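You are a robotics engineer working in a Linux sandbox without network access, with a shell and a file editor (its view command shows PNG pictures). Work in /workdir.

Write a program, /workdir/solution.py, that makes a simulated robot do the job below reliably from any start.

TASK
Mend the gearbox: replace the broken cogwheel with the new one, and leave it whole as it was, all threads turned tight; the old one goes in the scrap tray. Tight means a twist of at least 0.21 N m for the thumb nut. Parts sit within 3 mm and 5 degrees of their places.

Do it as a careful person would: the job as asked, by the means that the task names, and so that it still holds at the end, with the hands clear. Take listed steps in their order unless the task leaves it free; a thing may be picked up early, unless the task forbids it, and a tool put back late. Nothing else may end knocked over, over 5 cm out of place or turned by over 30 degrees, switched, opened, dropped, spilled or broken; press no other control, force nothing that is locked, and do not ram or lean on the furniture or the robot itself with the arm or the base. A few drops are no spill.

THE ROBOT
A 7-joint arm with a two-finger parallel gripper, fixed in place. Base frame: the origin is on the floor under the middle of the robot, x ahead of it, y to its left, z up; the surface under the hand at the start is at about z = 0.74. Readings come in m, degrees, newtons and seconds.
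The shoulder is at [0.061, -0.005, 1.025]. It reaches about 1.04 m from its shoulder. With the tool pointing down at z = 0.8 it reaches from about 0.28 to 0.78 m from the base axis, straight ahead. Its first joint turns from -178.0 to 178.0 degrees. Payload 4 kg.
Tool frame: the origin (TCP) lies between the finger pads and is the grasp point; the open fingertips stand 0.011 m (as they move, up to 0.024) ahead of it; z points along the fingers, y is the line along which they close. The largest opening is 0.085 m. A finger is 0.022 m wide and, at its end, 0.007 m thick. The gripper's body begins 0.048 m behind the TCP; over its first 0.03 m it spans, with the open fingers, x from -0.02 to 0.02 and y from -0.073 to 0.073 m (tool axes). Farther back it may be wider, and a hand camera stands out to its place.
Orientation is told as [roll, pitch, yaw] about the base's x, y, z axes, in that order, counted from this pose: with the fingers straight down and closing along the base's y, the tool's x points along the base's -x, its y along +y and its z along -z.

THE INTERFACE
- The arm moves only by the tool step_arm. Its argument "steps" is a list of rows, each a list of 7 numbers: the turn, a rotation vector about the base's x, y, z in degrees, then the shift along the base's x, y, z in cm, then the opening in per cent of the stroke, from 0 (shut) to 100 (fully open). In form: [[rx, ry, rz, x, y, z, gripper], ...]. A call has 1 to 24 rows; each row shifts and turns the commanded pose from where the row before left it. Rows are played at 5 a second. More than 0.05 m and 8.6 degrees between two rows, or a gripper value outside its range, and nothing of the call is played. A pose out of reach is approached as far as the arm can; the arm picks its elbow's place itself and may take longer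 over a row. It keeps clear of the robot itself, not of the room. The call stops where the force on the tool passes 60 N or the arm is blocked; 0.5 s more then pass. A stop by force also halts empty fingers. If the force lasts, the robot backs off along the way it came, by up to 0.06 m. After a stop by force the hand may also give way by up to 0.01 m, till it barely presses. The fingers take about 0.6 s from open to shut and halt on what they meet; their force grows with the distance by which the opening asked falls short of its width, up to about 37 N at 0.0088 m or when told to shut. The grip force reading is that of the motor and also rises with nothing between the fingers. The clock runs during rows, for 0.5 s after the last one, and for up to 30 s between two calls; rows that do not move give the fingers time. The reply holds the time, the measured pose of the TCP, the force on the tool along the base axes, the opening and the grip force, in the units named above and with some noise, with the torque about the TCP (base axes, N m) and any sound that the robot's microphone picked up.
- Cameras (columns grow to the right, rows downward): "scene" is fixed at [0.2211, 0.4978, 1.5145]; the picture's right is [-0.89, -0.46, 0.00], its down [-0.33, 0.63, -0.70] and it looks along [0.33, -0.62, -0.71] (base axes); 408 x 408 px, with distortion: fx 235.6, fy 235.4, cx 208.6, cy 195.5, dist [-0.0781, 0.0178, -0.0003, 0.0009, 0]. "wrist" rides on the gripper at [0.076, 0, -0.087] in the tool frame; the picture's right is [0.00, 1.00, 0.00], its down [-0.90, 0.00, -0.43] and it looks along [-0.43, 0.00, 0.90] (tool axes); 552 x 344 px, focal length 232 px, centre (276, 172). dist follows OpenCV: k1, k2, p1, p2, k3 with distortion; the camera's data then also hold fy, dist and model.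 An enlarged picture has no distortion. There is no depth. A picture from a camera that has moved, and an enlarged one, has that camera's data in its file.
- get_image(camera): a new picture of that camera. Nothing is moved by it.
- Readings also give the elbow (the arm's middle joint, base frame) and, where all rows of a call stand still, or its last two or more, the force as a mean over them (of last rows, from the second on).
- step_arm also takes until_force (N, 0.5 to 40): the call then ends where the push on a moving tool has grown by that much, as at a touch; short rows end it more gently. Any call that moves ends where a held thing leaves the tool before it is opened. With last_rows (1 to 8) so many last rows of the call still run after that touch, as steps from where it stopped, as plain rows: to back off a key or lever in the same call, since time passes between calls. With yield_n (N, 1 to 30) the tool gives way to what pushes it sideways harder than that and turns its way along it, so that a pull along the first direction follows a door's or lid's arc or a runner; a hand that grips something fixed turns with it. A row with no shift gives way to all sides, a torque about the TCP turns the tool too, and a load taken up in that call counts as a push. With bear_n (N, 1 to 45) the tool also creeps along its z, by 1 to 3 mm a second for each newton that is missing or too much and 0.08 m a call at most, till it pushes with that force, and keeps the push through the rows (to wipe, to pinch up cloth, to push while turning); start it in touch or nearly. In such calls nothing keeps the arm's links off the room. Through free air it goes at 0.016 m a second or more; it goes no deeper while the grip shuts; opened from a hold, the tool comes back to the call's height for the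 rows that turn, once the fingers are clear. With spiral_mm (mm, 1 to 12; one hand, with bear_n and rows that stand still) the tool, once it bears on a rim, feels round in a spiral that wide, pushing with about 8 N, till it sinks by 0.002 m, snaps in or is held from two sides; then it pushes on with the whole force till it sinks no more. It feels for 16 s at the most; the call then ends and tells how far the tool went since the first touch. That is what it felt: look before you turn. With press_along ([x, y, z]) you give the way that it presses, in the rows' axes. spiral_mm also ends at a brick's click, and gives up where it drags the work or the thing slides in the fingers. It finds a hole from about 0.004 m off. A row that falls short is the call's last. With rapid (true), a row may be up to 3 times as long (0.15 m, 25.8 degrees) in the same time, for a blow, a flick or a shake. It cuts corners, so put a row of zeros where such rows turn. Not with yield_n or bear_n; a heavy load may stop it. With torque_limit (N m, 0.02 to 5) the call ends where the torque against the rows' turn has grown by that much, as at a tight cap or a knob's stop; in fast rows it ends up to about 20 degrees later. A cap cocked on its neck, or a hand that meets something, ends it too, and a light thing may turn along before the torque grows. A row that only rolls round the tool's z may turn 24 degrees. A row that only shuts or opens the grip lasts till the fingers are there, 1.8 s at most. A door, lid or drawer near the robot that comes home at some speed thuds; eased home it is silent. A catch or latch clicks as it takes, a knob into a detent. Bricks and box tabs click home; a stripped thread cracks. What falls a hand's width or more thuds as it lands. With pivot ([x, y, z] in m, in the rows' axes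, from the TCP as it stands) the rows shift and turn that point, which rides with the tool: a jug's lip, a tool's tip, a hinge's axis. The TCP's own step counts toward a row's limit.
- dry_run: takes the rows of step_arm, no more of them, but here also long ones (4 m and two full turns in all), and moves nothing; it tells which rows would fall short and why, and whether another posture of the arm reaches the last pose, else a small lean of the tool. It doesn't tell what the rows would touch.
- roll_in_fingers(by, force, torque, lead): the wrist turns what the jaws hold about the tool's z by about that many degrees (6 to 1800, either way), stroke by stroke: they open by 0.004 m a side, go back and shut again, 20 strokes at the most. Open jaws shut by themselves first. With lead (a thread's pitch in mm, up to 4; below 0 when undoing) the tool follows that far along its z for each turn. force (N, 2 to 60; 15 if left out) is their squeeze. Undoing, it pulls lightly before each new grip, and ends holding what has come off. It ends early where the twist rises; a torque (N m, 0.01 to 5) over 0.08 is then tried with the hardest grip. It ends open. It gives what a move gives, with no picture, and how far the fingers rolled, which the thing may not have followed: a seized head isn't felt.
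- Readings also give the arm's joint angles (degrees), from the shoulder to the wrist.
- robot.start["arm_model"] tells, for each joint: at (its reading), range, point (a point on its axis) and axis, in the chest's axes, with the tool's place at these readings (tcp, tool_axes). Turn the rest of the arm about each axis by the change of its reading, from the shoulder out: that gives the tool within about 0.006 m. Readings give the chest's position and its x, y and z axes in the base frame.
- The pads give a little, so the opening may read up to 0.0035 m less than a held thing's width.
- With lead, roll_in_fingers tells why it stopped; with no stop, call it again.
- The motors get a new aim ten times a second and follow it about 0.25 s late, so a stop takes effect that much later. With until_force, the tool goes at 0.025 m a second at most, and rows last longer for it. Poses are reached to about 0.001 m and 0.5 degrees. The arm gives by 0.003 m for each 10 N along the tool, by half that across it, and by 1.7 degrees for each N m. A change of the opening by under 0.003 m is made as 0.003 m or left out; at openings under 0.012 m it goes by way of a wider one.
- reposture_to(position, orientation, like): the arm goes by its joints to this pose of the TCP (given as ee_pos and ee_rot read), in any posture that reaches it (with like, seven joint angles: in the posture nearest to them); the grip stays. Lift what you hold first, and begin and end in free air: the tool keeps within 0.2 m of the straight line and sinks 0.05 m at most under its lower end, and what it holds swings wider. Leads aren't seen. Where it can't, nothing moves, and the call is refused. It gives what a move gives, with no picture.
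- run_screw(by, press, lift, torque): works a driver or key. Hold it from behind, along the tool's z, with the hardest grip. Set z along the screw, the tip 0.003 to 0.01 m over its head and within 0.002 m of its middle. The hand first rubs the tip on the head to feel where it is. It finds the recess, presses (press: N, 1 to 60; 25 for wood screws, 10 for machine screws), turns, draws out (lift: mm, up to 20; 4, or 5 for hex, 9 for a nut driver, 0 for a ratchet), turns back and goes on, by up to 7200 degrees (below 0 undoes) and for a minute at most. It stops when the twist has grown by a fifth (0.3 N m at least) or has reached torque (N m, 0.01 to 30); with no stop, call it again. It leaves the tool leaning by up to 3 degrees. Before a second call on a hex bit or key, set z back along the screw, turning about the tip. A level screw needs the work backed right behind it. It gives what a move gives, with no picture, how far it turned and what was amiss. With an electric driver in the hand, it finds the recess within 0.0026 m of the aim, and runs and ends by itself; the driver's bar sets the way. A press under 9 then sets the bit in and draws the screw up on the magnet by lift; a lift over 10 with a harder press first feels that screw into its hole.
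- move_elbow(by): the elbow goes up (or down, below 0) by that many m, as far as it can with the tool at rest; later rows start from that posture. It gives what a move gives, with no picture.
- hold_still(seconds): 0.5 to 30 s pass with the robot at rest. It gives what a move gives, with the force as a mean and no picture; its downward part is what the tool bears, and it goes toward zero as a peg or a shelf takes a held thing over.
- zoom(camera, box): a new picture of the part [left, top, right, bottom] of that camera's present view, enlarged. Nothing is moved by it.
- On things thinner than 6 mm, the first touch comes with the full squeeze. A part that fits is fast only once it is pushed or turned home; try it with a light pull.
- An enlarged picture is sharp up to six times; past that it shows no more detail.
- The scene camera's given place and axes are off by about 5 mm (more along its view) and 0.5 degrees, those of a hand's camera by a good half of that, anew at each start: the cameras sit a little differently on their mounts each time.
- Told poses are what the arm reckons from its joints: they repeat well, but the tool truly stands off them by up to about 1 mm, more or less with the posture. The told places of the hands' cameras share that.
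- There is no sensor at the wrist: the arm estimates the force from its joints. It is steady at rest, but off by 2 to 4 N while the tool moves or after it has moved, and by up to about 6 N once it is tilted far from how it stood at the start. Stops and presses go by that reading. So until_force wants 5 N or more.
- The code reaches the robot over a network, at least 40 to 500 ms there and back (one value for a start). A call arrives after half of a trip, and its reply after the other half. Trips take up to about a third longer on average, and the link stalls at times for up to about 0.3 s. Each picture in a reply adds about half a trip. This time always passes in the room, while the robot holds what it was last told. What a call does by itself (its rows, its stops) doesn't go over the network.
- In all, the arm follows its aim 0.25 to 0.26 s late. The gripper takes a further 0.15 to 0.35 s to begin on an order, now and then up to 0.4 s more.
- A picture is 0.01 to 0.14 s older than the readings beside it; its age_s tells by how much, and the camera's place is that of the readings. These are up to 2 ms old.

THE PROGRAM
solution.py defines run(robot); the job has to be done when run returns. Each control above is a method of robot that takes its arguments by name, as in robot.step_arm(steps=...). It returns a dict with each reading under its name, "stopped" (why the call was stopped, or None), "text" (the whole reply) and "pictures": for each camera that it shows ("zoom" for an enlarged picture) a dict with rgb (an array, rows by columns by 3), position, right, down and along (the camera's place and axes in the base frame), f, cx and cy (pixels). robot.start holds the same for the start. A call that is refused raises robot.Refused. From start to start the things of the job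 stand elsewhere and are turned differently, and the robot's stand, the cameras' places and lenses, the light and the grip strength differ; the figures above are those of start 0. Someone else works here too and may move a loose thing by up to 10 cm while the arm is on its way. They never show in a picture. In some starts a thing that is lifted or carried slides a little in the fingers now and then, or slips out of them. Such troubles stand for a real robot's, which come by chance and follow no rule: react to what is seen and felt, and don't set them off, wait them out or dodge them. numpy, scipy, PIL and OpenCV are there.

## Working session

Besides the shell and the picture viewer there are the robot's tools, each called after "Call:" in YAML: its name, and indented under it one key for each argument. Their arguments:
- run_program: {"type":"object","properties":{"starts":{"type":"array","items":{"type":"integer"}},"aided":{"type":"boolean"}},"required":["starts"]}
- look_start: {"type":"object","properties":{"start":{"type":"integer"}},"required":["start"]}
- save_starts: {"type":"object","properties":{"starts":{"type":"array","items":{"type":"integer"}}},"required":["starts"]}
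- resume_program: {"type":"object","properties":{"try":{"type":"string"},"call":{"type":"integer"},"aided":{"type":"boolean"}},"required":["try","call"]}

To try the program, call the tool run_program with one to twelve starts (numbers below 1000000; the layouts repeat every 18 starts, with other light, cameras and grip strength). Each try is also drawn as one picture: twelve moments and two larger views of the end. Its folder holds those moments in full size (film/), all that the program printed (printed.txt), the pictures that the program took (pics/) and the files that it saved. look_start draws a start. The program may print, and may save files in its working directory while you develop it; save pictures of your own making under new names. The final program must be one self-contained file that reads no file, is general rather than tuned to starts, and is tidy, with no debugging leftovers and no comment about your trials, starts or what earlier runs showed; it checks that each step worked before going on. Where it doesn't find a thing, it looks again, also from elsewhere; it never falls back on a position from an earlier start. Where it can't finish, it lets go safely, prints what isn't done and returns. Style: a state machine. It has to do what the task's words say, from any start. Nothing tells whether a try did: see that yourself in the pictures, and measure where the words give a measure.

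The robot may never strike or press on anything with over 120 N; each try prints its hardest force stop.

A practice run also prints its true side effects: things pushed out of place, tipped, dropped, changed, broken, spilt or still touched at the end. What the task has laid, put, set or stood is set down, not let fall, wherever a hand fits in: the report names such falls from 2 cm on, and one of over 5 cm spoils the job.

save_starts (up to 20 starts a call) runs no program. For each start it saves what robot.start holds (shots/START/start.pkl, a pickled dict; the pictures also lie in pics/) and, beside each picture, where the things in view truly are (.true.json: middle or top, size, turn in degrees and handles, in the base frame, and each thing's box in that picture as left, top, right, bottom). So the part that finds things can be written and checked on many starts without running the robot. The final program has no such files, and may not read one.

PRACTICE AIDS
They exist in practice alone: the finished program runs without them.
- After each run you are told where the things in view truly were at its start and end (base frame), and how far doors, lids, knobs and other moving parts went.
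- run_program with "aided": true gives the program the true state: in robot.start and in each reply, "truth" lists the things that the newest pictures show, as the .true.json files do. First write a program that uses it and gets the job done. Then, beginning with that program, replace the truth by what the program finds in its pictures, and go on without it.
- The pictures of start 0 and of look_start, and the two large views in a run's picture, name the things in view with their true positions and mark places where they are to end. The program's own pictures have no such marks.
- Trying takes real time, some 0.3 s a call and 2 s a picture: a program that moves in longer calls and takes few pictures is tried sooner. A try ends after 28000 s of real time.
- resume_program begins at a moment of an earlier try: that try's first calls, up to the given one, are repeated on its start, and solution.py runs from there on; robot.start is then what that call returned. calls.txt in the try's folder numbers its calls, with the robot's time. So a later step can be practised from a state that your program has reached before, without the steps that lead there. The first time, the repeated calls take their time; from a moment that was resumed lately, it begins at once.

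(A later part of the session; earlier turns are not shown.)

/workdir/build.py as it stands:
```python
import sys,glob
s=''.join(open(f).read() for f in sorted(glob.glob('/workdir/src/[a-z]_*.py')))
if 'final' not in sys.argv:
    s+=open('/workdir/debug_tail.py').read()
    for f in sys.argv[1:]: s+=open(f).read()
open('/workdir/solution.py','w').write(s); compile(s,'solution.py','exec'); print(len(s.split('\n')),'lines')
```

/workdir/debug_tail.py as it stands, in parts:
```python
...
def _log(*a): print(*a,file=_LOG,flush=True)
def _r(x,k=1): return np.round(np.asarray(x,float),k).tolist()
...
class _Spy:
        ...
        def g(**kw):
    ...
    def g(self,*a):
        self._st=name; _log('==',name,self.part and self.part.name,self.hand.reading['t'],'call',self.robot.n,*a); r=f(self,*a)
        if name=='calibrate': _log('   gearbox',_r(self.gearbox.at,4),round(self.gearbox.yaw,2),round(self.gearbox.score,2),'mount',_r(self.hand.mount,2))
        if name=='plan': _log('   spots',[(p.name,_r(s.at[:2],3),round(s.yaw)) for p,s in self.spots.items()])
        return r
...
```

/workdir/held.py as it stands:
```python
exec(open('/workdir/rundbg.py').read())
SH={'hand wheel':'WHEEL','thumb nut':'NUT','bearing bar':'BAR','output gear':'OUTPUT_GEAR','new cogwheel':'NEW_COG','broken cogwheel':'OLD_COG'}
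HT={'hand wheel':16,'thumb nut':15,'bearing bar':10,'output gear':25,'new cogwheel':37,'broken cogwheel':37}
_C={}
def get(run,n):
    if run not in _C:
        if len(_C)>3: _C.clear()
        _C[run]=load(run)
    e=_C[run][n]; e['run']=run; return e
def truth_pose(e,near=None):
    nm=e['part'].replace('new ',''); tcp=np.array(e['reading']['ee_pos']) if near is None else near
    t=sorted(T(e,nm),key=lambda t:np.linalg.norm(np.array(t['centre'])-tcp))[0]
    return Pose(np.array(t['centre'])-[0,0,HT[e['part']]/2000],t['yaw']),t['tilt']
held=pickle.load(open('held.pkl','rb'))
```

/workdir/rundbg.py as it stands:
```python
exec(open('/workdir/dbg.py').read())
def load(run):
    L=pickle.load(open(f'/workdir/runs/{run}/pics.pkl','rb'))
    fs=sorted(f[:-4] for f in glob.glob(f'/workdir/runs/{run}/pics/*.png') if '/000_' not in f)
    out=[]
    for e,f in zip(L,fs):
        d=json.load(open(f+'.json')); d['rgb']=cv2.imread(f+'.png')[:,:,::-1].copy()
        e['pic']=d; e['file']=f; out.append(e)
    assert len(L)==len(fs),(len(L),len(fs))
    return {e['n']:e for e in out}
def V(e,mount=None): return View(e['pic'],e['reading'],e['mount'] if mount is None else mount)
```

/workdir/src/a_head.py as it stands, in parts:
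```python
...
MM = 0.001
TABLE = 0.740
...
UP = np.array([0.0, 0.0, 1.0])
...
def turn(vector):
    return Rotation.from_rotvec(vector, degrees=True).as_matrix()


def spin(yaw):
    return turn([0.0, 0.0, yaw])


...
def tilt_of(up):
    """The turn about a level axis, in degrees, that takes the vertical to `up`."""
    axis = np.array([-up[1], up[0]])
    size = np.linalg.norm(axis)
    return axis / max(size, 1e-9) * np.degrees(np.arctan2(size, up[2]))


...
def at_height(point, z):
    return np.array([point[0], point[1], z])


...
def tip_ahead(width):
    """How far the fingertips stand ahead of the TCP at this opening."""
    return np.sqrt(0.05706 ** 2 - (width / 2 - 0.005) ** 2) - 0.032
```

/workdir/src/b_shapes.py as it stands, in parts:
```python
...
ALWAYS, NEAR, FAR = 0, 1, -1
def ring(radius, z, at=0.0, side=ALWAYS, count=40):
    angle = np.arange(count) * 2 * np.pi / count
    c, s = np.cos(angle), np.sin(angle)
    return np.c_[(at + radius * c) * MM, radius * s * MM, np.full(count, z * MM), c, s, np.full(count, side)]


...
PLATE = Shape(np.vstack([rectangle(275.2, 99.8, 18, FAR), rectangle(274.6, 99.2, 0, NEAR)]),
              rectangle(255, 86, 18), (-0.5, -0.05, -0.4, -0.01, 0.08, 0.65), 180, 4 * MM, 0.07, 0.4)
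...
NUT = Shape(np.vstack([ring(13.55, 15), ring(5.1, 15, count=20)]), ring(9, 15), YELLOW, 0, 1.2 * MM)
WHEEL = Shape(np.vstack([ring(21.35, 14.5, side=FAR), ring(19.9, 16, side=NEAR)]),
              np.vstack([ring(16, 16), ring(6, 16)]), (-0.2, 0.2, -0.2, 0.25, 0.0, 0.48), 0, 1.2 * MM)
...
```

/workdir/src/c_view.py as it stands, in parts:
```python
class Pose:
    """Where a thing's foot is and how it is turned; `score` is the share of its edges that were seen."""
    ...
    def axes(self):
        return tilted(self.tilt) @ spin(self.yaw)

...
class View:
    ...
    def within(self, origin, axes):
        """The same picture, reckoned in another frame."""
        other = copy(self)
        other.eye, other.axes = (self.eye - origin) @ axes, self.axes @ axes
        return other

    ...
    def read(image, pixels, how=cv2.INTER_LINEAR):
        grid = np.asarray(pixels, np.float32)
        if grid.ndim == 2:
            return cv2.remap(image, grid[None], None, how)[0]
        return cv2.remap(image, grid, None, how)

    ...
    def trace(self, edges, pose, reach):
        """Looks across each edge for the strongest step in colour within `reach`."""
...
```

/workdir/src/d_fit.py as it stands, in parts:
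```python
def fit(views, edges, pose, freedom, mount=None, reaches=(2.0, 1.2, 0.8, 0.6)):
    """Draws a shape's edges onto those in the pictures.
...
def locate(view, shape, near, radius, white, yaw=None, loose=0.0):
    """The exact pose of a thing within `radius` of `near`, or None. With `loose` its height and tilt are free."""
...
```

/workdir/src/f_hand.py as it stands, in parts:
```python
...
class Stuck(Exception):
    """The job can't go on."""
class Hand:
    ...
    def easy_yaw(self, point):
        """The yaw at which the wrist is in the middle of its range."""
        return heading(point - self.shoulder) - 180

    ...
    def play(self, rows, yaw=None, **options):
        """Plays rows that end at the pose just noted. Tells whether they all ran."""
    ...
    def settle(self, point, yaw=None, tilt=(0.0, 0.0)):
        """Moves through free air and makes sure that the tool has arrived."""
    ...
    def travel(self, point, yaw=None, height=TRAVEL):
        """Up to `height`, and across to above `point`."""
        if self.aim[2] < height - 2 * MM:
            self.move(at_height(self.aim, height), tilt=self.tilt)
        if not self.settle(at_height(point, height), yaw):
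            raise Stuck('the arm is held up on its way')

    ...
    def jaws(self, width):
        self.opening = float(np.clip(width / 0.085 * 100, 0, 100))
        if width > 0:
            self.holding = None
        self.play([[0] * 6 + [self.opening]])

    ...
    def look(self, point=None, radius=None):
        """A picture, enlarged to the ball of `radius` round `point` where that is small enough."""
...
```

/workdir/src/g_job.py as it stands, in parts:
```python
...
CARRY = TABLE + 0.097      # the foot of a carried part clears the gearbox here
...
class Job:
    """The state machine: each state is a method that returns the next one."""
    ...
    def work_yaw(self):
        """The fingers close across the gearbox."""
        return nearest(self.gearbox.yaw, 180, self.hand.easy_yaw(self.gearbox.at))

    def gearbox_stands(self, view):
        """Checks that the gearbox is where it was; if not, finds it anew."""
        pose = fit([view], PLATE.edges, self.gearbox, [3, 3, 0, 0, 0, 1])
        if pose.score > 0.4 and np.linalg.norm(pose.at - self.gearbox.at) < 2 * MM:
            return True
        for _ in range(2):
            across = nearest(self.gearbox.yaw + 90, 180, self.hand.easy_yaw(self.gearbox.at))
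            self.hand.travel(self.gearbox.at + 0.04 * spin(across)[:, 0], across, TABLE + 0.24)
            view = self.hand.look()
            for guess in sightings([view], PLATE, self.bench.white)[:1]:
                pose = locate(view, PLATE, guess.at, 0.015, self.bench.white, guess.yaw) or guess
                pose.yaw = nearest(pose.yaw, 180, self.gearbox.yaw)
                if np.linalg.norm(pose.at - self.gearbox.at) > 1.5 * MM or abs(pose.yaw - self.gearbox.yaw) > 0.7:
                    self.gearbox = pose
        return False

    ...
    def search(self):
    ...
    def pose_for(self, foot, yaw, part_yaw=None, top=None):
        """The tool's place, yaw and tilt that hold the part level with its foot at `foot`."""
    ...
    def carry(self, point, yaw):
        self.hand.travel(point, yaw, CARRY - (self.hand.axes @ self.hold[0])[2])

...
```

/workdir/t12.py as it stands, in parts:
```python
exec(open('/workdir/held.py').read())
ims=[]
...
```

View /workdir/v/a.png

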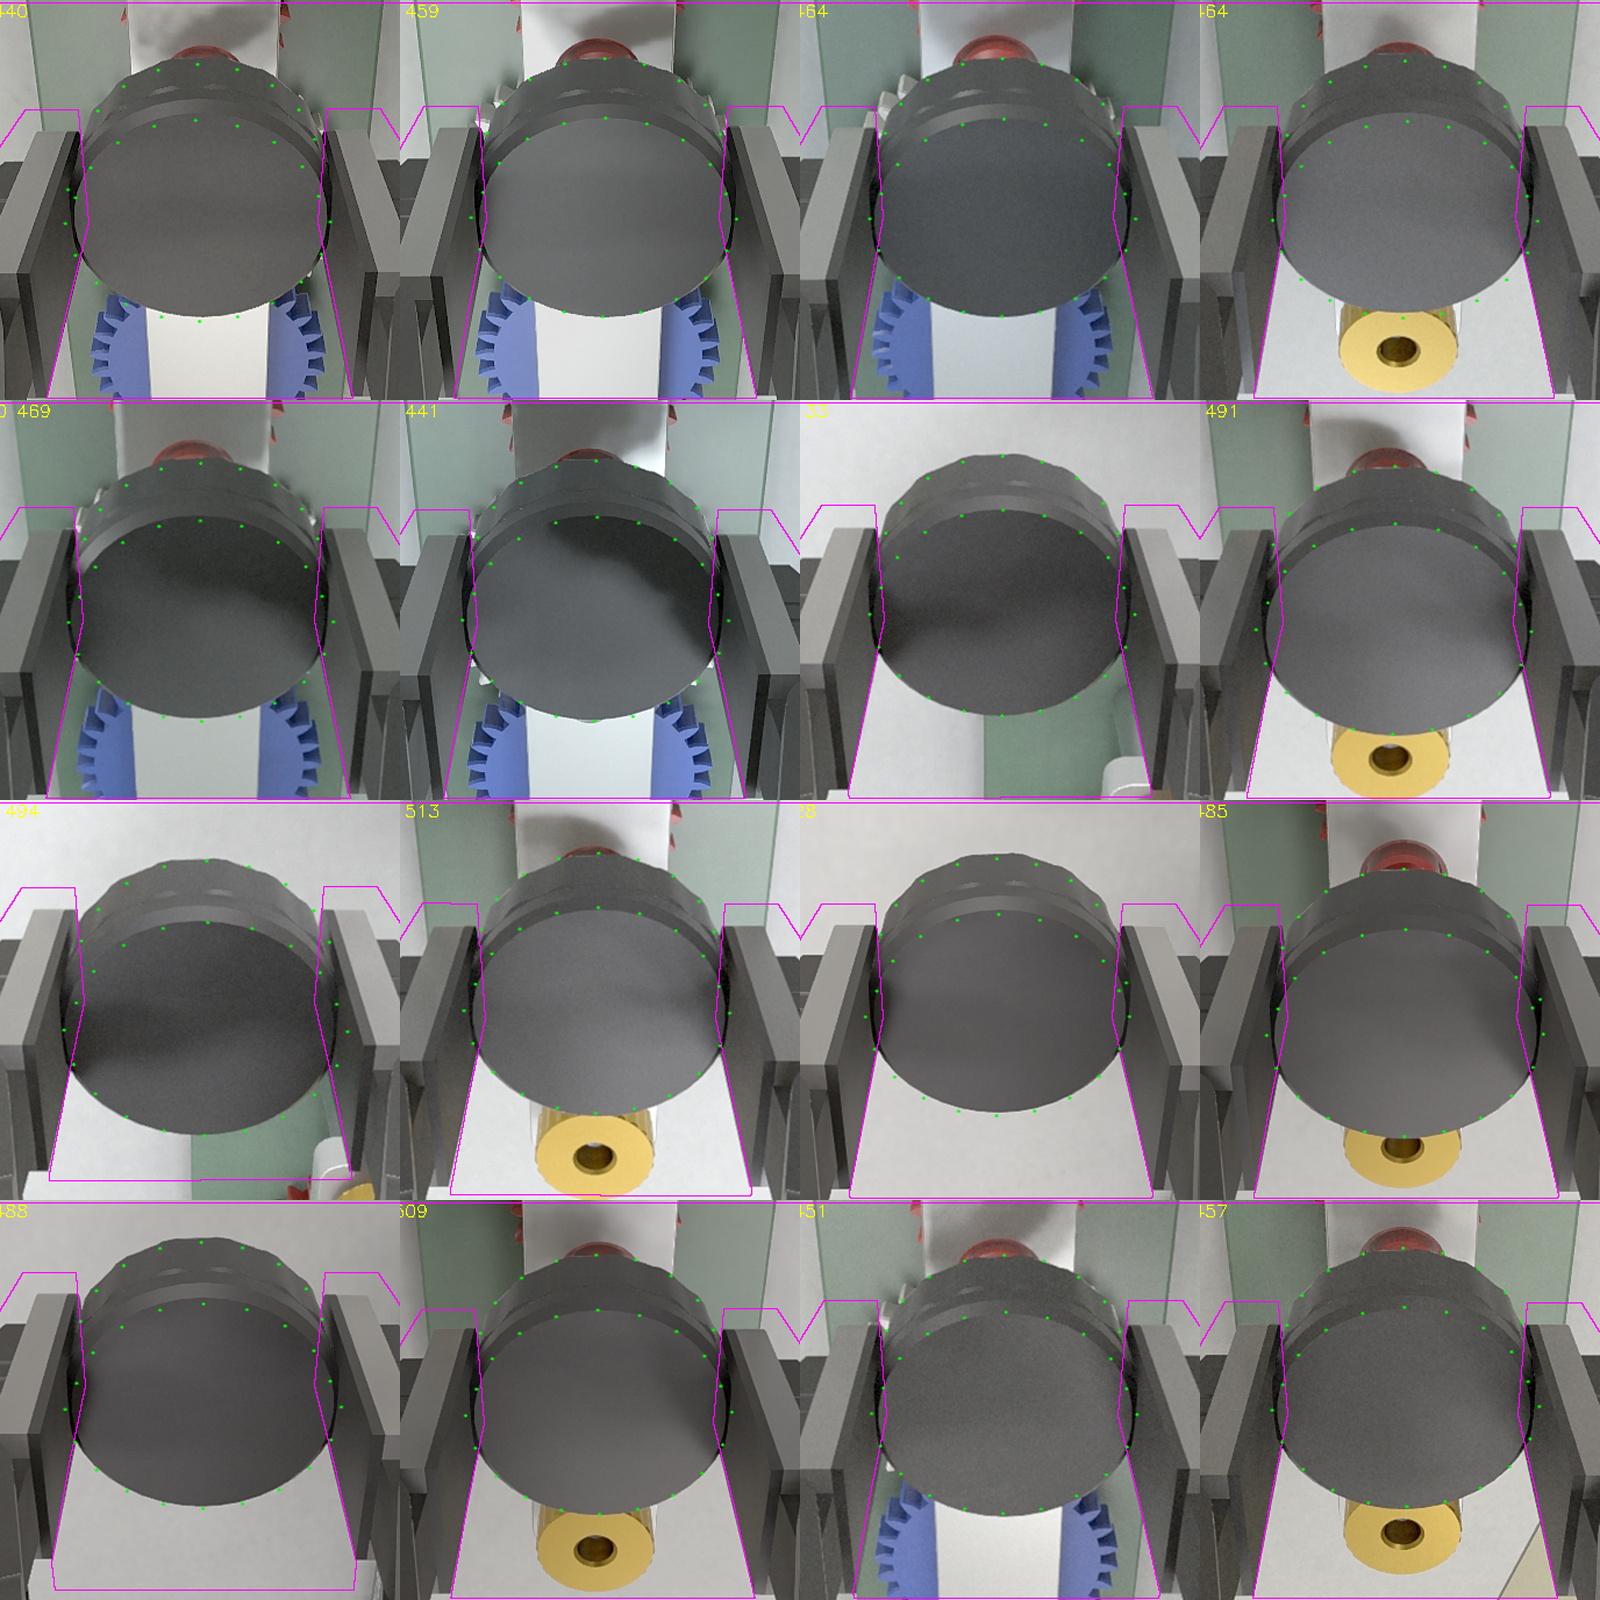

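```bash
cd /workdir && cat > t13.py <<'EOF'
exec(open('/workdir/held.py').read())
WHEEL2=replace(WHEEL,edges=np.vstack([WHEEL.edges,ring(21.3,0.3,side=NEAR)]))
HOLDS=[(0,0),(3.5,0),(-3.5,0),(7,0),(-7,0),(10.5,0),(-10.5,0),(0,10),(0,-10),(0,20),(0,-20)]
def check(view,shape,hold,width,white):
    pinch=tip_ahead(width)-6*MM; best=(0,None); k=0
    for slide,swivel in HOLDS:
        k+=1
        pivot=turn([0,swivel,0]); origin,axes=pinch*UP+pivot@(hold[0]+(slide*MM-pinch)*UP),pivot@hold[1]
        pose=locate(view.within(view.tcp+view.tool@origin,view.tool@axes),shape,np.zeros(3),0.012,white,0.0,loose=4.0)
        if pose and pose.score>best[0]+0.02: best=pose.score,(origin+axes@pose.at,axes@pose.axes)
        if best[0]>0.9: break
    return best,k
res={}
for run,n in held:
    e=get(run,n); v=V(e); p,tl=truth_pose(e); shape=globals()[SH[e['part']]]
    if shape is WHEEL: shape=WHEEL2
    if e['state']=='regrip': continue
    if e['part']=='bearing bar' and e['state']=='insert' and (n+1) in _C[run]: continue
    t0=time.time(); (s,h),k=check(v,shape,e['hold'],e['reading']['width'],e['white']); dt=time.time()-t0
    if h is None: print(run,n,e['part'],'none'); continue
    d=(h[0]-(p.at-v.tcp)@v.tool)*1000; tilt=np.linalg.norm(tilt_of((v.tool@h[1])[:,2]))-tl
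    res.setdefault(e['part'],[]).append([*d,tilt,s,k,dt])
    if abs(d[:2]).max()>1.3 or abs(d[2])>2.3 or abs(tilt)>2.2 or s<0.7: print(run,n,e['state'],e['part'],d.round(1),round(tilt,1),round(s,2),k)
for k,r in res.items():
    r=np.array(r); print(k,len(r),'mean',r.mean(0).round(2),'sd',r.std(0).round(2))
EOF
python3 t13.py
cat > t14.py <<'EOF'
exec(open('/workdir/held.py').read())
import os,re
for run in sorted(os.listdir('runs')):
    if run[:3] not in('019',): continue
    E=load(run); m=re.search(r'gearbox \[(.*?)\] ([-\d.]+)',open(f'runs/{run}/log.txt').read()); g=Pose(eval(m.group(1)),float(m.group(2)))
    s=run+' '; t0=None
    for n,e in E.items():
        if e['kind']=='get_image' and e['state'] in('approach','insert') and np.linalg.norm(np.array(e['reading']['ee_pos'])[:2]-g.at[:2])<0.125 and e['reading']['ee_pos'][2]<0.9:
            v=V(e); p=fit([v],PLATE.edges,g,[3,3,0,0,0,1]); d=(p.at-g.at)@g.axes*1000
            t=T(e,'gearbox base'); 
            tr=v.trace(PLATE.edges,p,1*MM)
            s+=f"| {d[0]:.1f},{d[1]:.1f},{p.yaw-g.yaw:.1f} s{p.score:.2f} n{len(tr[0])}"
    print(s)
EOF
python3 t14.py
```

```text
017_start0 28 park hand wheel [ 1.7  0.2 -1.5] 0.5 0.91 1
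017_start0 440 insert hand wheel [ 2.2  0.6 -1.1] 0.5 0.88 11
017_start3 33 park hand wheel [ 1.4 -0.  -0.8] 0.3 0.85 11
017_start3 163 park thumb nut [ 1.5 -0.4 -0.5] 0.1 0.98 1
017_start3 203 park output gear [ 1.6  0.1 -2.2] 0.8 0.84 11
017_start3 281 insert output gear [ 1.4 -0.9 -1.4] 0.5 0.82 11
017_start3 398 insert thumb nut [ 1.4 -0.4 -1.5] -0.2 0.97 1
019_start1 165 park thumb nut [ 2.6  0.1 -0.8] 0.6 0.94 1
019_start1 227 scrap broken cogwheel [ 0.5  1.6 -0.1] 0.6 0.89 11
019_start1 393 insert thumb nut [ 1.8  0.5 -0.4] 0.6 0.99 1
019_start1 464 insert hand wheel [ 2.  -0.4 -0.6] 0.4 0.94 1
019_start10 30 park hand wheel [ 1.8  0.1 -1. ] 0.7 0.95 1
019_start100 31 park hand wheel [ 1.5 -0.1 -1.5] 0.7 0.96 1
019_start100 157 park thumb nut [ 1.5  0.1 -1.2] 1.3 0.97 1
019_start100 469 insert hand wheel [ 2.  -0.7 -1.4] 1.0 0.87 11
019_start12 174 park bearing bar [-1.5  0.1  0.3] 1.2 0.75 11
019_start12 193 park output gear [-1.6 -0.4  0.7] 0.5 0.93 1
019_start12 212 scrap broken cogwheel [-1.4 -0.2 -0.1] 0.3 0.85 11
019_start12 236 insert new cogwheel [-1.5 -0.7 -0. ] 0.3 0.92 1
019_start12 260 insert output gear [-1.4 -0.   0.6] 0.4 0.87 11
019_start17 33 park hand wheel [ 1.4 -0.5 -1.4] 0.1 0.9 1
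019_start17 218 park output gear [-1.6  0.2  0.9] 0.6 0.92 1
019_start17 286 insert output gear [-1.6  0.3  0.4] 0.8 0.95 1
019_start2 28 park hand wheel [ 1.8  0.3 -1. ] -0.1 0.85 11
019_start2 94 park thumb nut [ 1.4  0.  -0.7] 0.5 0.93 1
019_start4 157 park thumb nut [ 1.6 -0.5 -2.6] 1.4 0.89 11
019_start6 31 park hand wheel [ 1.6 -0.4 -0.6] 0.8 0.87 11
019_start7 443 insert hand wheel [ 1.7  0.4 -1.4] 0.8 0.88 11
019_start8 163 park thumb nut [ 2.5  0.7 -2.9] 2.3 0.98 1
019_start8 182 park bearing bar [-1.8  0.7  1.6] 0.2 0.78 11
019_start9 218 scrap broken cogwheel [ 0.1  1.5 -0.2] 0.4 0.91 1
019_start9 380 insert thumb nut [ 1.3  0.9 -0.1] -0.6 1.0 1
019_start9 449 insert hand wheel [ 1.4  0.6 -1.3] 0.4 0.98 1
hand wheel 30 mean [ 1.06  0.16 -1.06  0.39  0.91  4.8   0.13] sd [0.63 0.48 0.42 0.34 0.05 4.74 0.13]
thumb nut 57 mean [ 0.55  0.09 -0.56  0.37  0.97  1.54  0.03] sd [0.73 0.46 0.63 0.56 0.03 2.23 0.04]
bearing bar 29 mean [-0.25  0.15  0.13  0.67  0.85  8.07  0.86] sd [0.72 0.54 0.74 0.59 0.07 4.39 0.47]
output gear 29 mean [-0.39  0.12  0.13  0.42  0.89  6.93  0.45] sd [0.81 0.52 0.76 0.39 0.04 4.85 0.31]
broken cogwheel 14 mean [ 0.12 -0.04 -0.09  0.2   0.86  9.57  0.69] sd [0.73 0.76 0.4  0.4  0.03 3.5  0.25]
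new cogwheel 14 mean [-0.21 -0.03 -0.34  0.43  0.91  4.57  0.32] sd [0.65 0.53 0.35 0.15 0.03 4.79 0.34]
019_start1 | 0.4,-0.3,-0.1 s0.88 n92| 0.5,-0.3,-0.0 s0.74 n72| -0.1,0.5,-0.1 s0.81 n68| 0.3,0.3,-0.0 s0.87 n90| 0.3,0.5,0.0 s0.76 n72| -0.2,0.3,0.0 s0.89 n80| -0.3,0.4,-0.1 s0.67 n80| 0.4,-0.6,0.5 s0.66 n72| 0.0,-0.1,-0.0 s0.70 n75| -0.3,0.0,-0.0 s0.75 n76| 0.2,0.4,0.1 s0.72 n70| -0.5,-0.1,0.0 s0.58 n49| 0.1,-0.0,-0.1 s0.63 n71
019_start10 | 0.1,0.1,0.0 s0.78 n114| -0.8,-0.2,-0.0 s0.54 n70| 0.0,0.3,0.1 s0.64 n68| -1.9,0.4,0.0 s0.80 n96| -0.8,0.2,-0.2 s0.81 n94| -0.3,0.2,0.0 s0.78 n69| -0.7,0.2,-0.1 s0.80 n75| -0.7,0.0,-0.3 s0.57 n74| 0.7,0.2,-0.1 s0.53 n68| -0.7,0.2,-0.2 s0.65 n71| -0.9,0.2,-0.1 s0.65 n72| -0.4,0.3,0.1 s0.39 n48| 0.2,0.1,0.1 s0.33 n48| -0.2,0.3,0.1 s0.33 n48| -0.2,-0.2,0.0 s0.33 n48| 0.3,0.0,0.1 s0.34 n48| 0.5,0.1,-0.0 s0.32 n48| 0.3,0.2,0.1 s0.30 n48| 0.9,0.2,0.0 s0.31 n49| 0.8,0.1,0.1 s0.30 n49
019_start100 | -0.8,0.3,-0.0 s0.96 n112| -0.4,0.4,-0.0 s0.62 n65| -0.0,0.1,-0.0 s0.70 n70| -1.5,0.4,-0.0 s0.82 n90| -1.1,0.1,-0.1 s0.80 n70| -0.9,0.3,-0.0 s0.86 n77| -0.5,0.3,-0.0 s0.60 n77| -0.0,0.0,-0.1 s0.52 n70| -0.6,0.3,-0.1 s0.70 n75| -0.7,0.1,-0.1 s0.69 n75| -0.7,0.4,-0.1 s0.41 n49| -0.1,0.8,0.1 s0.42 n49| -0.2,-1.6,0.4 s0.72 n69| -1.0,-1.3,0.4 s0.80 n71
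019_start12 | -0.5,0.2,0.1 s0.92 n106| -0.1,0.1,0.0 s0.53 n61| 1.2,0.0,-0.1 s0.67 n70| 0.0,0.3,0.1 s0.86 n89| -0.2,0.3,0.1 s0.74 n71| 0.3,0.2,0.1 s0.82 n76| 0.5,-0.0,-0.0 s0.57 n76| -0.0,0.2,0.1 s0.52 n70| 0.3,0.1,0.2 s0.70 n74| 0.5,0.1,0.2 s0.69 n74| 0.8,0.2,-0.0 s0.48 n48| -0.3,0.2,0.0 s0.62 n68| -0.3,-0.2,-0.1 s0.71 n67
019_start17 | 0.5,-0.2,-0.1 s0.88 n88| 0.3,-0.1,-0.0 s0.69 n68| -0.8,0.2,0.0 s0.69 n59| 0.4,0.2,-0.1 s0.85 n87| -0.8,0.1,0.0 s0.96 n90| 0.9,0.3,-0.0 s0.82 n76| 0.9,0.0,0.1 s0.61 n75| 0.3,-0.3,0.2 s0.65 n70| 0.1,0.0,-0.1 s0.68 n72| 0.1,0.1,-0.0 s0.68 n72| 0.0,0.3,0.0 s0.69 n68| -1.4,0.9,-0.3 s0.56 n48| 0.1,0.7,-0.2 s0.56 n66| 0.1,0.2,-0.3 s0.58 n66
019_start2 | 1.0,-0.3,0.0 s0.86 n88| -0.0,-0.8,-0.0 s0.61 n68| -0.2,0.3,-0.1 s0.81 n67| 1.4,-0.0,-0.0 s0.86 n91| 0.6,0.0,0.0 s0.81 n74| 0.8,-0.3,0.0 s0.83 n74| 0.7,0.1,0.0 s0.61 n75| 0.8,-0.1,0.1 s0.66 n70| 1.3,-0.6,0.0 s0.68 n74| 1.3,-0.6,0.0 s0.69 n74| 0.3,-0.8,-0.1 s0.66 n66| 0.1,0.2,-0.0 s0.57 n48| -0.1,-0.5,0.1 s0.57 n67| -0.4,-0.7,0.0 s0.57 n68
019_start4 | -0.4,0.0,0.0 s1.00 n112| 0.1,0.1,-0.0 s0.79 n66| 0.2,-0.2,0.1 s0.69 n68| -0.7,-0.2,0.1 s0.85 n86| 0.2,-0.4,0.2 s0.74 n69| -0.0,0.0,0.2 s0.83 n74| -0.5,-0.2,0.0 s0.57 n74| 0.0,-0.0,0.0 s0.53 n68| -0.6,-0.0,0.0 s0.68 n72| 0.3,0.0,0.0 s0.66 n72| 0.3,0.1,0.1 s0.57 n47| -0.3,-0.3,0.1 s0.66 n68| -0.8,-0.2,-0.1 s0.85 n73
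019_start5 | 0.4,-0.2,-0.1 s0.89 n90| -0.1,-0.4,-0.1 s0.70 n68| -0.6,0.4,0.0 s0.91 n76| 0.2,-0.2,-0.0 s0.86 n88| 0.8,0.1,-0.0 s0.94 n104| 0.4,-0.3,0.1 s0.86 n76| -0.1,0.0,0.1 s0.65 n78| 0.7,-0.2,0.1 s0.72 n89| 0.1,-0.1,-0.0 s0.68 n72| 0.2,-0.3,0.0 s0.69 n72| 0.2,-0.2,0.0 s0.70 n68| -0.5,0.5,-0.1 s0.59 n49| 0.1,0.1,-0.1 s0.62 n71
019_start6 | 1.1,0.1,-0.0 s0.87 n90| 0.4,0.0,-0.0 s0.70 n68| -0.1,0.1,-0.1 s0.87 n72| 1.1,-0.1,-0.1 s0.84 n95| 0.8,-0.1,-0.1 s0.94 n79| 0.2,-0.4,-0.1 s0.77 n78| 0.4,-0.3,-0.0 s0.59 n76| 0.7,-0.5,0.0 s0.76 n111| 0.3,-0.4,-0.1 s0.67 n72| 0.4,-0.3,-0.1 s0.68 n72| 0.5,-0.1,-0.0 s0.71 n68| 0.5,-0.6,0.0 s0.53 n49| -0.0,-0.3,0.2 s0.58 n70
019_start7 | -0.2,0.4,0.1 s0.93 n114| 0.3,0.3,0.0 s0.75 n67| 0.3,-0.3,0.2 s0.69 n68| -0.1,0.1,0.2 s0.86 n96| 0.3,0.0,0.1 s0.79 n69| 0.1,0.0,-0.0 s0.81 n72| 0.6,0.1,-0.1 s0.55 n72| -0.0,0.0,0.1 s0.54 n68| -0.5,0.3,0.1 s0.65 n72| 0.5,0.2,0.1 s0.66 n72| 0.2,0.3,0.1 s0.54 n47| -0.3,-0.1,0.1 s0.63 n66| -0.6,-0.1,-0.1 s0.87 n78
019_start8 | 0.7,-0.8,-0.3 s0.88 n92| 0.6,-0.3,-0.0 s0.64 n70| -0.0,-1.2,-0.1 s0.75 n65| 0.5,-0.9,-0.0 s0.87 n90| 0.8,-0.9,-0.1 s0.74 n71| 1.3,-1.2,-0.0 s0.89 n78
019_start9 | 0.3,-0.2,-0.0 s0.89 n90| 0.2,-0.4,-0.0 s0.70 n68| -0.5,-0.3,0.1 s0.79 n65| 0.6,-0.3,0.0 s0.86 n93| 0.6,-0.2,0.0 s0.82 n96| 0.5,-0.4,0.2 s0.83 n77| 0.9,-0.0,0.0 s0.61 n76| 0.7,-0.3,0.0 s0.65 n70| 0.7,-0.2,0.0 s0.66 n72| 0.8,-0.2,0.0 s0.68 n71| -0.1,-0.2,-0.1 s0.69 n68| -0.8,0.2,-0.2 s0.54 n47| 0.0,-0.7,0.2 s0.60 n70
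```

```bash
cd /workdir && python3 - <<'EOF'
def sub(f,a,b,n=1):
    s=open(f).read(); assert s.count(a)>=1,(f,a); open(f,'w').write(s.replace(a,b))
B='src/b_shapes.py'; G='src/g_job.py'
sub(B,"np.vstack([ring(21.35, 14.5, side=FAR), ring(19.9, 16, side=NEAR)])","np.vstack([ring(21.5, 14.5, side=FAR), ring(20.1, 16, side=NEAR), ring(21.5, 0.3, side=NEAR)])")
sub(G,"if pose.score > 0.4 and np.linalg.norm(pose.at - self.gearbox.at) < 2 * MM:","if pose.score > 0.25 and np.linalg.norm(pose.at - self.gearbox.at) < 3 * MM:")
EOF
cat > exp_drop.py <<'EOF'


_lift=Job.lift; _count={}; _DROPS=[]
_HT={'hand wheel':16,'thumb nut':15,'bearing bar':10,'output gear':25,'new cogwheel':37,'broken cogwheel':37}
def _exp_lift(self):
    nxt=_lift(self); part,hand=self.part,self.hand
    rng=self.__dict__.setdefault('_rng',np.random.default_rng(int(abs(self.gearbox.at[0]*1e7))%100000))
    k=_count.get(part,0); _count[part]=k+1
    if k>=4:
        if part is self.new: raise Stuck('end of experiment')
        return nxt
    seat=self.seat(part); self.carry(seat.at,self.work_yaw())
    mode=rng.choice(['pin','near','move'],p=[0.3,0.3,0.4])
    a=rng.uniform(0,360); d=spin(a)[:,0]
    if mode=='move':
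        d=spin(self.gearbox.yaw+rng.choice([90,-90])+rng.uniform(-50,50))[:,0]; j=rng.integers(0,2); v=rng.uniform(1.0,4.0)
        hand.settle(*self.pose_for(at_height(seat.at,CARRY),self.work_yaw()))
        hand.holding=None; hand.opening=100.0
        rows=[[0]*6+[100]]*0+[[0,0,0,d[0]*v,d[1]*v,0,100]]*3
        hand.aim=hand.aim+d*v*3/100; hand.play(rows); r=v
    else:
        r=rng.uniform(0,3) if mode=='pin' else rng.uniform(3,45)
        hand.settle(*self.pose_for(at_height(seat.at+d*r*MM,CARRY),self.work_yaw())); hand.jaws(0.085)
    last=at_height(hand.aim,TABLE+0.03); easy=hand.easy_yaw(last); ns=[]; truth=None; nm=part.name.replace('new ','')
    hand.opening=100.0
    for t in (135,45,-45,-135)[::1 if hand.yaw>easy else -1]:
        hand.travel(last-0.04*spin(easy+t)[:,0],easy+t,TABLE+0.16); self._st='drop'
        hand.look(); ns.append(self.robot.n)
        others=[o.lies.at if o.lies else self.seat(o).at for o in self.parts if o.shape is part.shape and o is not part]
        ts=[q for q in self.robot.truth if q['name']==nm and 'centre' in q and all(np.linalg.norm(np.array(q['centre'][:2])-o[:2])>0.012 for o in others)]
        if ts: truth=ts[0]
    loc=truth and _r((np.array(truth['centre'])-self.gearbox.at)@self.gearbox.axes*1000,0)
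    _log('DROP',part.name,mode,round(r,1),'->',loc,truth and truth['tilt'],truth and truth.get('foot_top_z'))
    _DROPS.append(dict(part=part.name,mode=mode,r=r,ns=ns,last=last,truth=truth,loc=loc,gearbox=(self.gearbox.at,self.gearbox.yaw),seated=[p.seated for p in self.parts])); _pk.dump(_DROPS,open('drops.pkl','wb'))
    part.seated=False; self.tries=0
    if truth and truth['tilt']<=4:
        part.lies=Pose(np.array(truth['centre'])-[0,0,_HT[part.name]/2000],truth['yaw'])
        return self.approach
    part.lies=Pose(np.array(truth['centre'])) if truth else Pose([0.2,0.6,TABLE]); self.spots.pop(part,None)
    if part is self.new: raise Stuck('end of experiment')
    return self.finish_move
_exp_lift.__name__='lift'; Job.lift=_exp_lift
def _skip(self):
    if self.part is self.new: raise Stuck('end of experiment')
    self.part.seated=False; self.part.lies=self.part.lies or Pose([0.2,0.6,TABLE])
    return self.finish_move
Job.search=_skip
_again=Job.again
def _ag(self,state):
    self.tries+=1
    return state if self.tries<3 else self.search
Job.again=_ag
def _gu(self,why): print(why)
Job.give_up=_gu
EOF
python3 build.py exp_drop.py
```

```text
1266 lines
```

Call:
run_program:
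  starts: [18,19,24,25,27,30,31,32]
  aided: true

```text
start 18: the program ran to its end; ended at 678 s after 399 calls; force stops 0; side effects: none; picture: runs/020_start18/film.png
truly, at the start (base frame, m): gearbox base middle [0.534, 0.016, 0.777], turned -110.0 degrees; pinion gear middle [0.552, 0.065, 0.789], turned -110.0 degrees; cogwheel middle [0.624, 0.259, 0.758], turned 69.0 degrees; output gear middle [0.513, -0.041, 0.782], turned -110.0 degrees; bearing bar middle [0.534, 0.016, 0.801], turned -110.0 degrees; thumb nut middle [0.574, 0.124, 0.813], turned -110.0 degrees; thumb nut middle [0.495, -0.092, 0.813], turned -110.0 degrees; hand wheel middle [0.552, 0.065, 0.818], turned -110.0 degrees; broken cogwheel middle [0.532, 0.008, 0.777], turned -110.0 degrees; scrap tray top [0.658, -0.22, 0.744], turned -90.0 degrees
truly, at the end (base frame, m): gearbox base middle [0.534, 0.016, 0.777], turned -110.0 degrees; pinion gear middle [0.552, 0.065, 0.789], turned -109.0 degrees; cogwheel middle [0.598, 0.029, 0.786], turned 64.0 degrees; output gear middle [0.514, -0.041, 0.782], turned -110.0 degrees; bearing bar middle [0.538, 0.015, 0.815], turned -109.0 degrees; thumb nut middle [0.615, -0.122, 0.753], turned 154.0 degrees; thumb nut middle [0.572, -0.066, 0.753], turned 122.0 degrees; hand wheel middle [0.7, 0.052, 0.748], turned -137.0 degrees; broken cogwheel middle [0.532, 0.008, 0.777], turned -110.0 degrees; scrap tray top [0.658, -0.22, 0.744], turned -90.0 degrees; leaflet middle [0.872, 0.037, 0.873], turned -82.0 degrees; scrap tray middle [0.658, -0.22, 0.755], turned -90.0 degrees; yellow plug middle [0.515, -0.38, 0.747], turned -90.0 degrees
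end of experiment

start 19: the program ran to its end; ended at 529 s after 261 calls; force stops 0; side effects: drive worn was dropped, not set down; picture: runs/020_start19/film.png
truly, at the start (base frame, m): gearbox base middle [0.628, 0.011, 0.777], turned -75.0 degrees; pinion gear middle [0.614, 0.061, 0.789], turned -75.0 degrees; cogwheel middle [0.538, 0.36, 0.758], turned 121.0 degrees; output gear middle [0.644, -0.048, 0.782], turned -75.0 degrees; bearing bar middle [0.628, 0.011, 0.801], turned -75.0 degrees; thumb nut middle [0.597, 0.122, 0.813], turned -75.0 degrees; thumb nut middle [0.659, -0.1, 0.813], turned -75.0 degrees; hand wheel middle [0.614, 0.061, 0.818], turned -75.0 degrees; broken cogwheel middle [0.63, 0.003, 0.777], turned -75.0 degrees; scrap tray top [0.708, -0.27, 0.744], turned -90.0 degrees
truly, at the end (base frame, m): gearbox base middle [0.628, 0.011, 0.777], turned -75.0 degrees; pinion gear middle [0.614, 0.061, 0.789], turned -75.0 degrees; spacer ring middle [0.644, -0.048, 0.764], turned -76.0 degrees; cogwheel middle [0.652, 0.028, 0.801], turned -48.0 degrees; output gear middle [0.653, -0.079, 0.793], turned 106.0 degrees; bearing bar middle [0.7, -0.004, 0.753], turned -75.0 degrees; thumb nut middle [0.737, 0.128, 0.747], turned -22.0 degrees; thumb nut middle [0.647, -0.178, 0.753], turned 14.0 degrees; hand wheel middle [0.441, 0.052, 0.748], turned -106.0 degrees; broken cogwheel middle [0.548, 0.036, 0.771], turned -66.0 degrees; scrap tray top [0.708, -0.27, 0.744], turned -90.0 degrees; leaflet middle [0.956, 0.055, 0.873], turned -72.0 degrees; scrap tray middle [0.708, -0.27, 0.755], turned -90.0 degrees
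end of experiment

start 24: the program ran to its end; ended at 524 s after 306 calls; force stops 0; side effects: drive nut on the floor; drive worn was dropped, not set down; picture: runs/020_start24/film.png
truly, at the start (base frame, m): gearbox base middle [0.555, -0.008, 0.777], turned -78.0 degrees; pinion gear middle [0.545, 0.043, 0.789], turned -78.0 degrees; cogwheel middle [0.716, 0.167, 0.758], turned 18.0 degrees; output gear middle [0.568, -0.068, 0.782], turned -78.0 degrees; bearing bar middle [0.555, -0.008, 0.801], turned -78.0 degrees; thumb nut middle [0.532, 0.104, 0.813], turned -78.0 degrees; thumb nut middle [0.578, -0.121, 0.813], turned -78.0 degrees; hand wheel middle [0.545, 0.043, 0.818], turned -78.0 degrees; broken cogwheel middle [0.557, -0.017, 0.777], turned -78.0 degrees; scrap tray top [0.708, -0.27, 0.744], turned -90.0 degrees
truly, at the end (base frame, m): gearbox base middle [0.555, -0.008, 0.777], turned -79.0 degrees; pinion gear middle [0.545, 0.043, 0.789], turned -79.0 degrees; spacer ring middle [0.568, -0.068, 0.764], turned -78.0 degrees; cogwheel middle [0.628, -0.008, 0.771], turned -173.0 degrees; output gear middle [0.55, -0.103, 0.797], turned -84.0 degrees; bearing bar middle [0.486, -0.038, 0.757], turned -84.0 degrees; thumb nut middle [0.508, -0.218, 0.753], turned 98.0 degrees; hand wheel middle [0.46, 0.014, 0.748], turned -64.0 degrees; broken cogwheel middle [0.7, 0.044, 0.761], turned -89.0 degrees; scrap tray top [0.708, -0.27, 0.744], turned -90.0 degrees; scrap tray middle [0.708, -0.27, 0.755], turned -90.0 degrees; leaflet middle [0.977, -0.069, 0.873], turned -95.0 degrees
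end of experiment

start 25: the program ran to its end; ended at 553 s after 300 calls; force stops 0; side effects: none; picture: runs/020_start25/film.png
truly, at the start (base frame, m): gearbox base middle [0.582, 0.103, 0.777], turned -130.0 degrees; pinion gear middle [0.616, 0.143, 0.789], turned -130.0 degrees; cogwheel middle [0.622, 0.338, 0.758], turned 66.0 degrees; output gear middle [0.543, 0.056, 0.782], turned -130.0 degrees; bearing bar middle [0.582, 0.103, 0.801], turned -130.0 degrees; thumb nut middle [0.656, 0.191, 0.813], turned -130.0 degrees; thumb nut middle [0.508, 0.015, 0.813], turned -130.0 degrees; hand wheel middle [0.616, 0.143, 0.818], turned -130.0 degrees; broken cogwheel middle [0.577, 0.097, 0.777], turned -130.0 degrees; scrap tray top [0.658, -0.17, 0.744], turned -90.0 degrees
truly, at the end (base frame, m): gearbox base middle [0.582, 0.103, 0.777], turned -130.0 degrees; pinion gear middle [0.616, 0.143, 0.789], turned -131.0 degrees; cogwheel middle [0.683, 0.024, 0.758], turned 10.0 degrees; output gear middle [0.543, 0.056, 0.782], turned -131.0 degrees; bearing bar middle [0.58, 0.105, 0.815], turned -130.0 degrees; thumb nut middle [0.57, 0.257, 0.747], turned -59.0 degrees; thumb nut middle [0.457, -0.012, 0.747], turned -35.0 degrees; hand wheel middle [0.697, 0.088, 0.748], turned -139.0 degrees; broken cogwheel middle [0.577, 0.097, 0.777], turned -129.0 degrees; scrap tray top [0.658, -0.17, 0.744], turned -90.0 degrees; scrap tray middle [0.658, -0.17, 0.755], turned -90.0 degrees; leaflet middle [0.834, 0.156, 0.873], turned -93.0 degrees; yellow plug middle [0.516, -0.33, 0.747], turned -90.0 degrees; red plug middle [0.514, -0.38, 0.747], turned -90.0 degrees
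end of experiment

start 27: the program ran to its end; ended at 513 s after 316 calls; force stops 0; side effects: none; picture: runs/020_start27/film.png
truly, at the start (base frame, m): gearbox base middle [0.62, 0.039, 0.777], turned -53.0 degrees; pinion gear middle [0.588, 0.08, 0.789], turned -53.0 degrees; cogwheel middle [0.568, 0.319, 0.758], turned 117.0 degrees; output gear middle [0.657, -0.01, 0.782], turned -53.0 degrees; bearing bar middle [0.62, 0.039, 0.801], turned -53.0 degrees; thumb nut middle [0.69, -0.053, 0.813], turned -53.0 degrees; hand wheel middle [0.588, 0.08, 0.818], turned -53.0 degrees; broken cogwheel middle [0.625, 0.032, 0.777], turned -53.0 degrees; scrap tray top [0.658, -0.22, 0.744], turned -90.0 degrees
truly, at the end (base frame, m): gearbox base middle [0.62, 0.039, 0.777], turned -53.0 degrees; pinion gear middle [0.588, 0.08, 0.789], turned -53.0 degrees; cogwheel middle [0.626, 0.03, 0.837], turned 116.0 degrees; output gear middle [0.657, -0.01, 0.782], turned -53.0 degrees; bearing bar middle [0.62, 0.039, 0.801], turned -53.0 degrees; thumb nut middle [0.62, 0.18, 0.753], turned -87.0 degrees; thumb nut middle [0.607, -0.099, 0.747], turned -127.0 degrees; hand wheel middle [0.601, 0.059, 0.821], turned -49.0 degrees; broken cogwheel middle [0.625, 0.032, 0.777], turned -53.0 degrees; scrap tray top [0.658, -0.22, 0.744], turned -90.0 degrees; leaflet middle [0.905, 0.065, 0.873], turned -79.0 degrees; scrap tray middle [0.658, -0.22, 0.755], turned -90.0 degrees
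end of experiment

start 30: the program ran to its end; ended at 666 s after 406 calls; force stops 0; side effects: drive knob on the floor; picture: runs/020_start30/film.png
truly, at the start (base frame, m): gearbox base middle [0.564, 0.073, 0.777], turned -150.0 degrees; pinion gear middle [0.609, 0.099, 0.789], turned -150.0 degrees; cogwheel middle [0.642, 0.422, 0.758], turned 5.0 degrees; output gear middle [0.511, 0.043, 0.782], turned -150.0 degrees; bearing bar middle [0.564, 0.073, 0.801], turned -150.0 degrees; thumb nut middle [0.664, 0.13, 0.813], turned -150.0 degrees; thumb nut middle [0.464, 0.017, 0.813], turned -150.0 degrees; hand wheel middle [0.609, 0.099, 0.818], turned -150.0 degrees; broken cogwheel middle [0.557, 0.069, 0.777], turned -150.0 degrees; scrap tray top [0.658, -0.17, 0.744], turned -90.0 degrees; yellow plug middle [0.516, -0.33, 0.747], turned -90.0 degrees; red plug middle [0.514, -0.38, 0.747], turned -90.0 degrees; scrap tray middle [0.658, -0.17, 0.755], turned -90.0 degrees
truly, at the end (base frame, m): gearbox base middle [0.528, 0.072, 0.777], turned -153.0 degrees; pinion gear middle [0.574, 0.096, 0.789], turned -158.0 degrees; spacer ring middle [0.473, 0.045, 0.764], turned -155.0 degrees; cogwheel middle [0.511, 0.052, 0.813], turned -10.0 degrees; output gear middle [0.43, 0.143, 0.752], turned -66.0 degrees; bearing bar middle [0.627, 0.026, 0.751], turned -140.0 degrees; thumb nut middle [0.423, 0.23, 0.747], turned -119.0 degrees; hand wheel middle [-0.223, 0.289, 0.008], turned -30.0 degrees; broken cogwheel middle [0.535, 0.015, 0.777], turned 84.0 degrees; scrap tray top [0.658, -0.17, 0.744], turned -90.0 degrees; scrap tray middle [0.658, -0.17, 0.755], turned -90.0 degrees; leaflet middle [0.848, 0.119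, 0.873], turned -91.0 degrees; yellow plug middle [0.516, -0.33, 0.747], turned -90.0 degrees; red plug middle [0.514, -0.38, 0.747], turned -90.0 degrees
end of experiment

start 31: the program ran to its end; ended at 555 s after 324 calls; force stops 0; side effects: drive worn was dropped, not set down; picture: runs/020_start31/film.png
truly, at the start (base frame, m): gearbox base middle [0.551, 0.127, 0.777], turned -51.0 degrees; cogwheel middle [0.582, 0.391, 0.758], turned 99.0 degrees; output gear middle [0.59, 0.08, 0.782], turned -51.0 degrees; bearing bar middle [0.551, 0.127, 0.801], turned -51.0 degrees; thumb nut middle [0.478, 0.217, 0.813], turned -51.0 degrees; thumb nut middle [0.624, 0.038, 0.813], turned -51.0 degrees; hand wheel middle [0.518, 0.168, 0.818], turned -51.0 degrees; broken cogwheel middle [0.556, 0.121, 0.777], turned -51.0 degrees; scrap tray top [0.658, -0.22, 0.744], turned -90.0 degrees; yellow plug middle [0.515, -0.38, 0.747], turned -90.0 degrees; red plug middle [0.514, -0.43, 0.747], turned -90.0 degrees; scrap tray middle [0.658, -0.22, 0.755], turned -90.0 degrees
truly, at the end (base frame, m): gearbox base middle [0.551, 0.127, 0.777], turned -51.0 degrees; pinion gear middle [0.518, 0.168, 0.789], turned -49.0 degrees; spacer ring middle [0.59, 0.08, 0.764], turned -51.0 degrees; cogwheel middle [0.664, 0.155, 0.758], turned -24.0 degrees; output gear middle [0.576, 0.037, 0.774], turned -68.0 degrees; bearing bar middle [0.475, 0.104, 0.745], turned -55.0 degrees; thumb nut middle [0.414, 0.251, 0.747], turned -146.0 degrees; thumb nut middle [0.744, 0.023, 0.747], turned -41.0 degrees; hand wheel middle [0.559, 0.246, 0.748], turned -57.0 degrees; broken cogwheel middle [0.63, 0.199, 0.758], turned -51.0 degrees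; scrap tray middle [0.658, -0.22, 0.755], turned -90.0 degrees; leaflet middle [0.914, -0.008, 0.873], turned -81.0 degrees
end of experiment

start 32: the program ran to its end; ended at 515 s after 292 calls; force stops 0; side effects: none; picture: runs/020_start32/film.png
truly, at the start (base frame, m): gearbox base middle [0.721, 0.099, 0.777], turned -82.0 degrees; pinion gear middle [0.714, 0.151, 0.789], turned -82.0 degrees; cogwheel middle [0.521, 0.327, 0.758], turned -36.0 degrees; output gear middle [0.73, 0.038, 0.782], turned -82.0 degrees; bearing bar middle [0.721, 0.099, 0.801], turned -82.0 degrees; thumb nut middle [0.704, 0.213, 0.813], turned -82.0 degrees; thumb nut middle [0.738, -0.015, 0.813], turned -82.0 degrees; hand wheel middle [0.714, 0.151, 0.818], turned -82.0 degrees; broken cogwheel middle [0.722, 0.091, 0.777], turned -82.0 degrees; scrap tray top [0.611, -0.151, 0.744], turned -179.0 degrees; scrap tray middle [0.611, -0.151, 0.755], turned -179.0 degrees; yellow plug middle [0.565, -0.43, 0.747], turned -90.0 degrees; red plug middle [0.564, -0.48, 0.747], turned -90.0 degrees
truly, at the end (base frame, m): gearbox base middle [0.721, 0.099, 0.777], turned -82.0 degrees; pinion gear middle [0.714, 0.151, 0.789], turned -79.0 degrees; spacer ring middle [0.73, 0.038, 0.764], turned -82.0 degrees; cogwheel middle [0.767, 0.069, 0.786], turned -42.0 degrees; output gear middle [0.687, 0.004, 0.77], turned -176.0 degrees; bearing bar middle [0.797, 0.127, 0.753], turned -78.0 degrees; thumb nut middle [0.786, 0.261, 0.747], turned -57.0 degrees; thumb nut middle [0.778, -0.008, 0.766], turned 52.0 degrees; hand wheel middle [0.614, 0.155, 0.748], turned -82.0 degrees; broken cogwheel middle [0.656, 0.094, 0.772], turned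 109.0 degrees; scrap tray top [0.611, -0.151, 0.744], turned -179.0 degrees; leaflet middle [0.929, 0.029, 0.873], turned -88.0 degrees; scrap tray middle [0.611, -0.151, 0.755], turned -179.0 degrees
end of experiment
```

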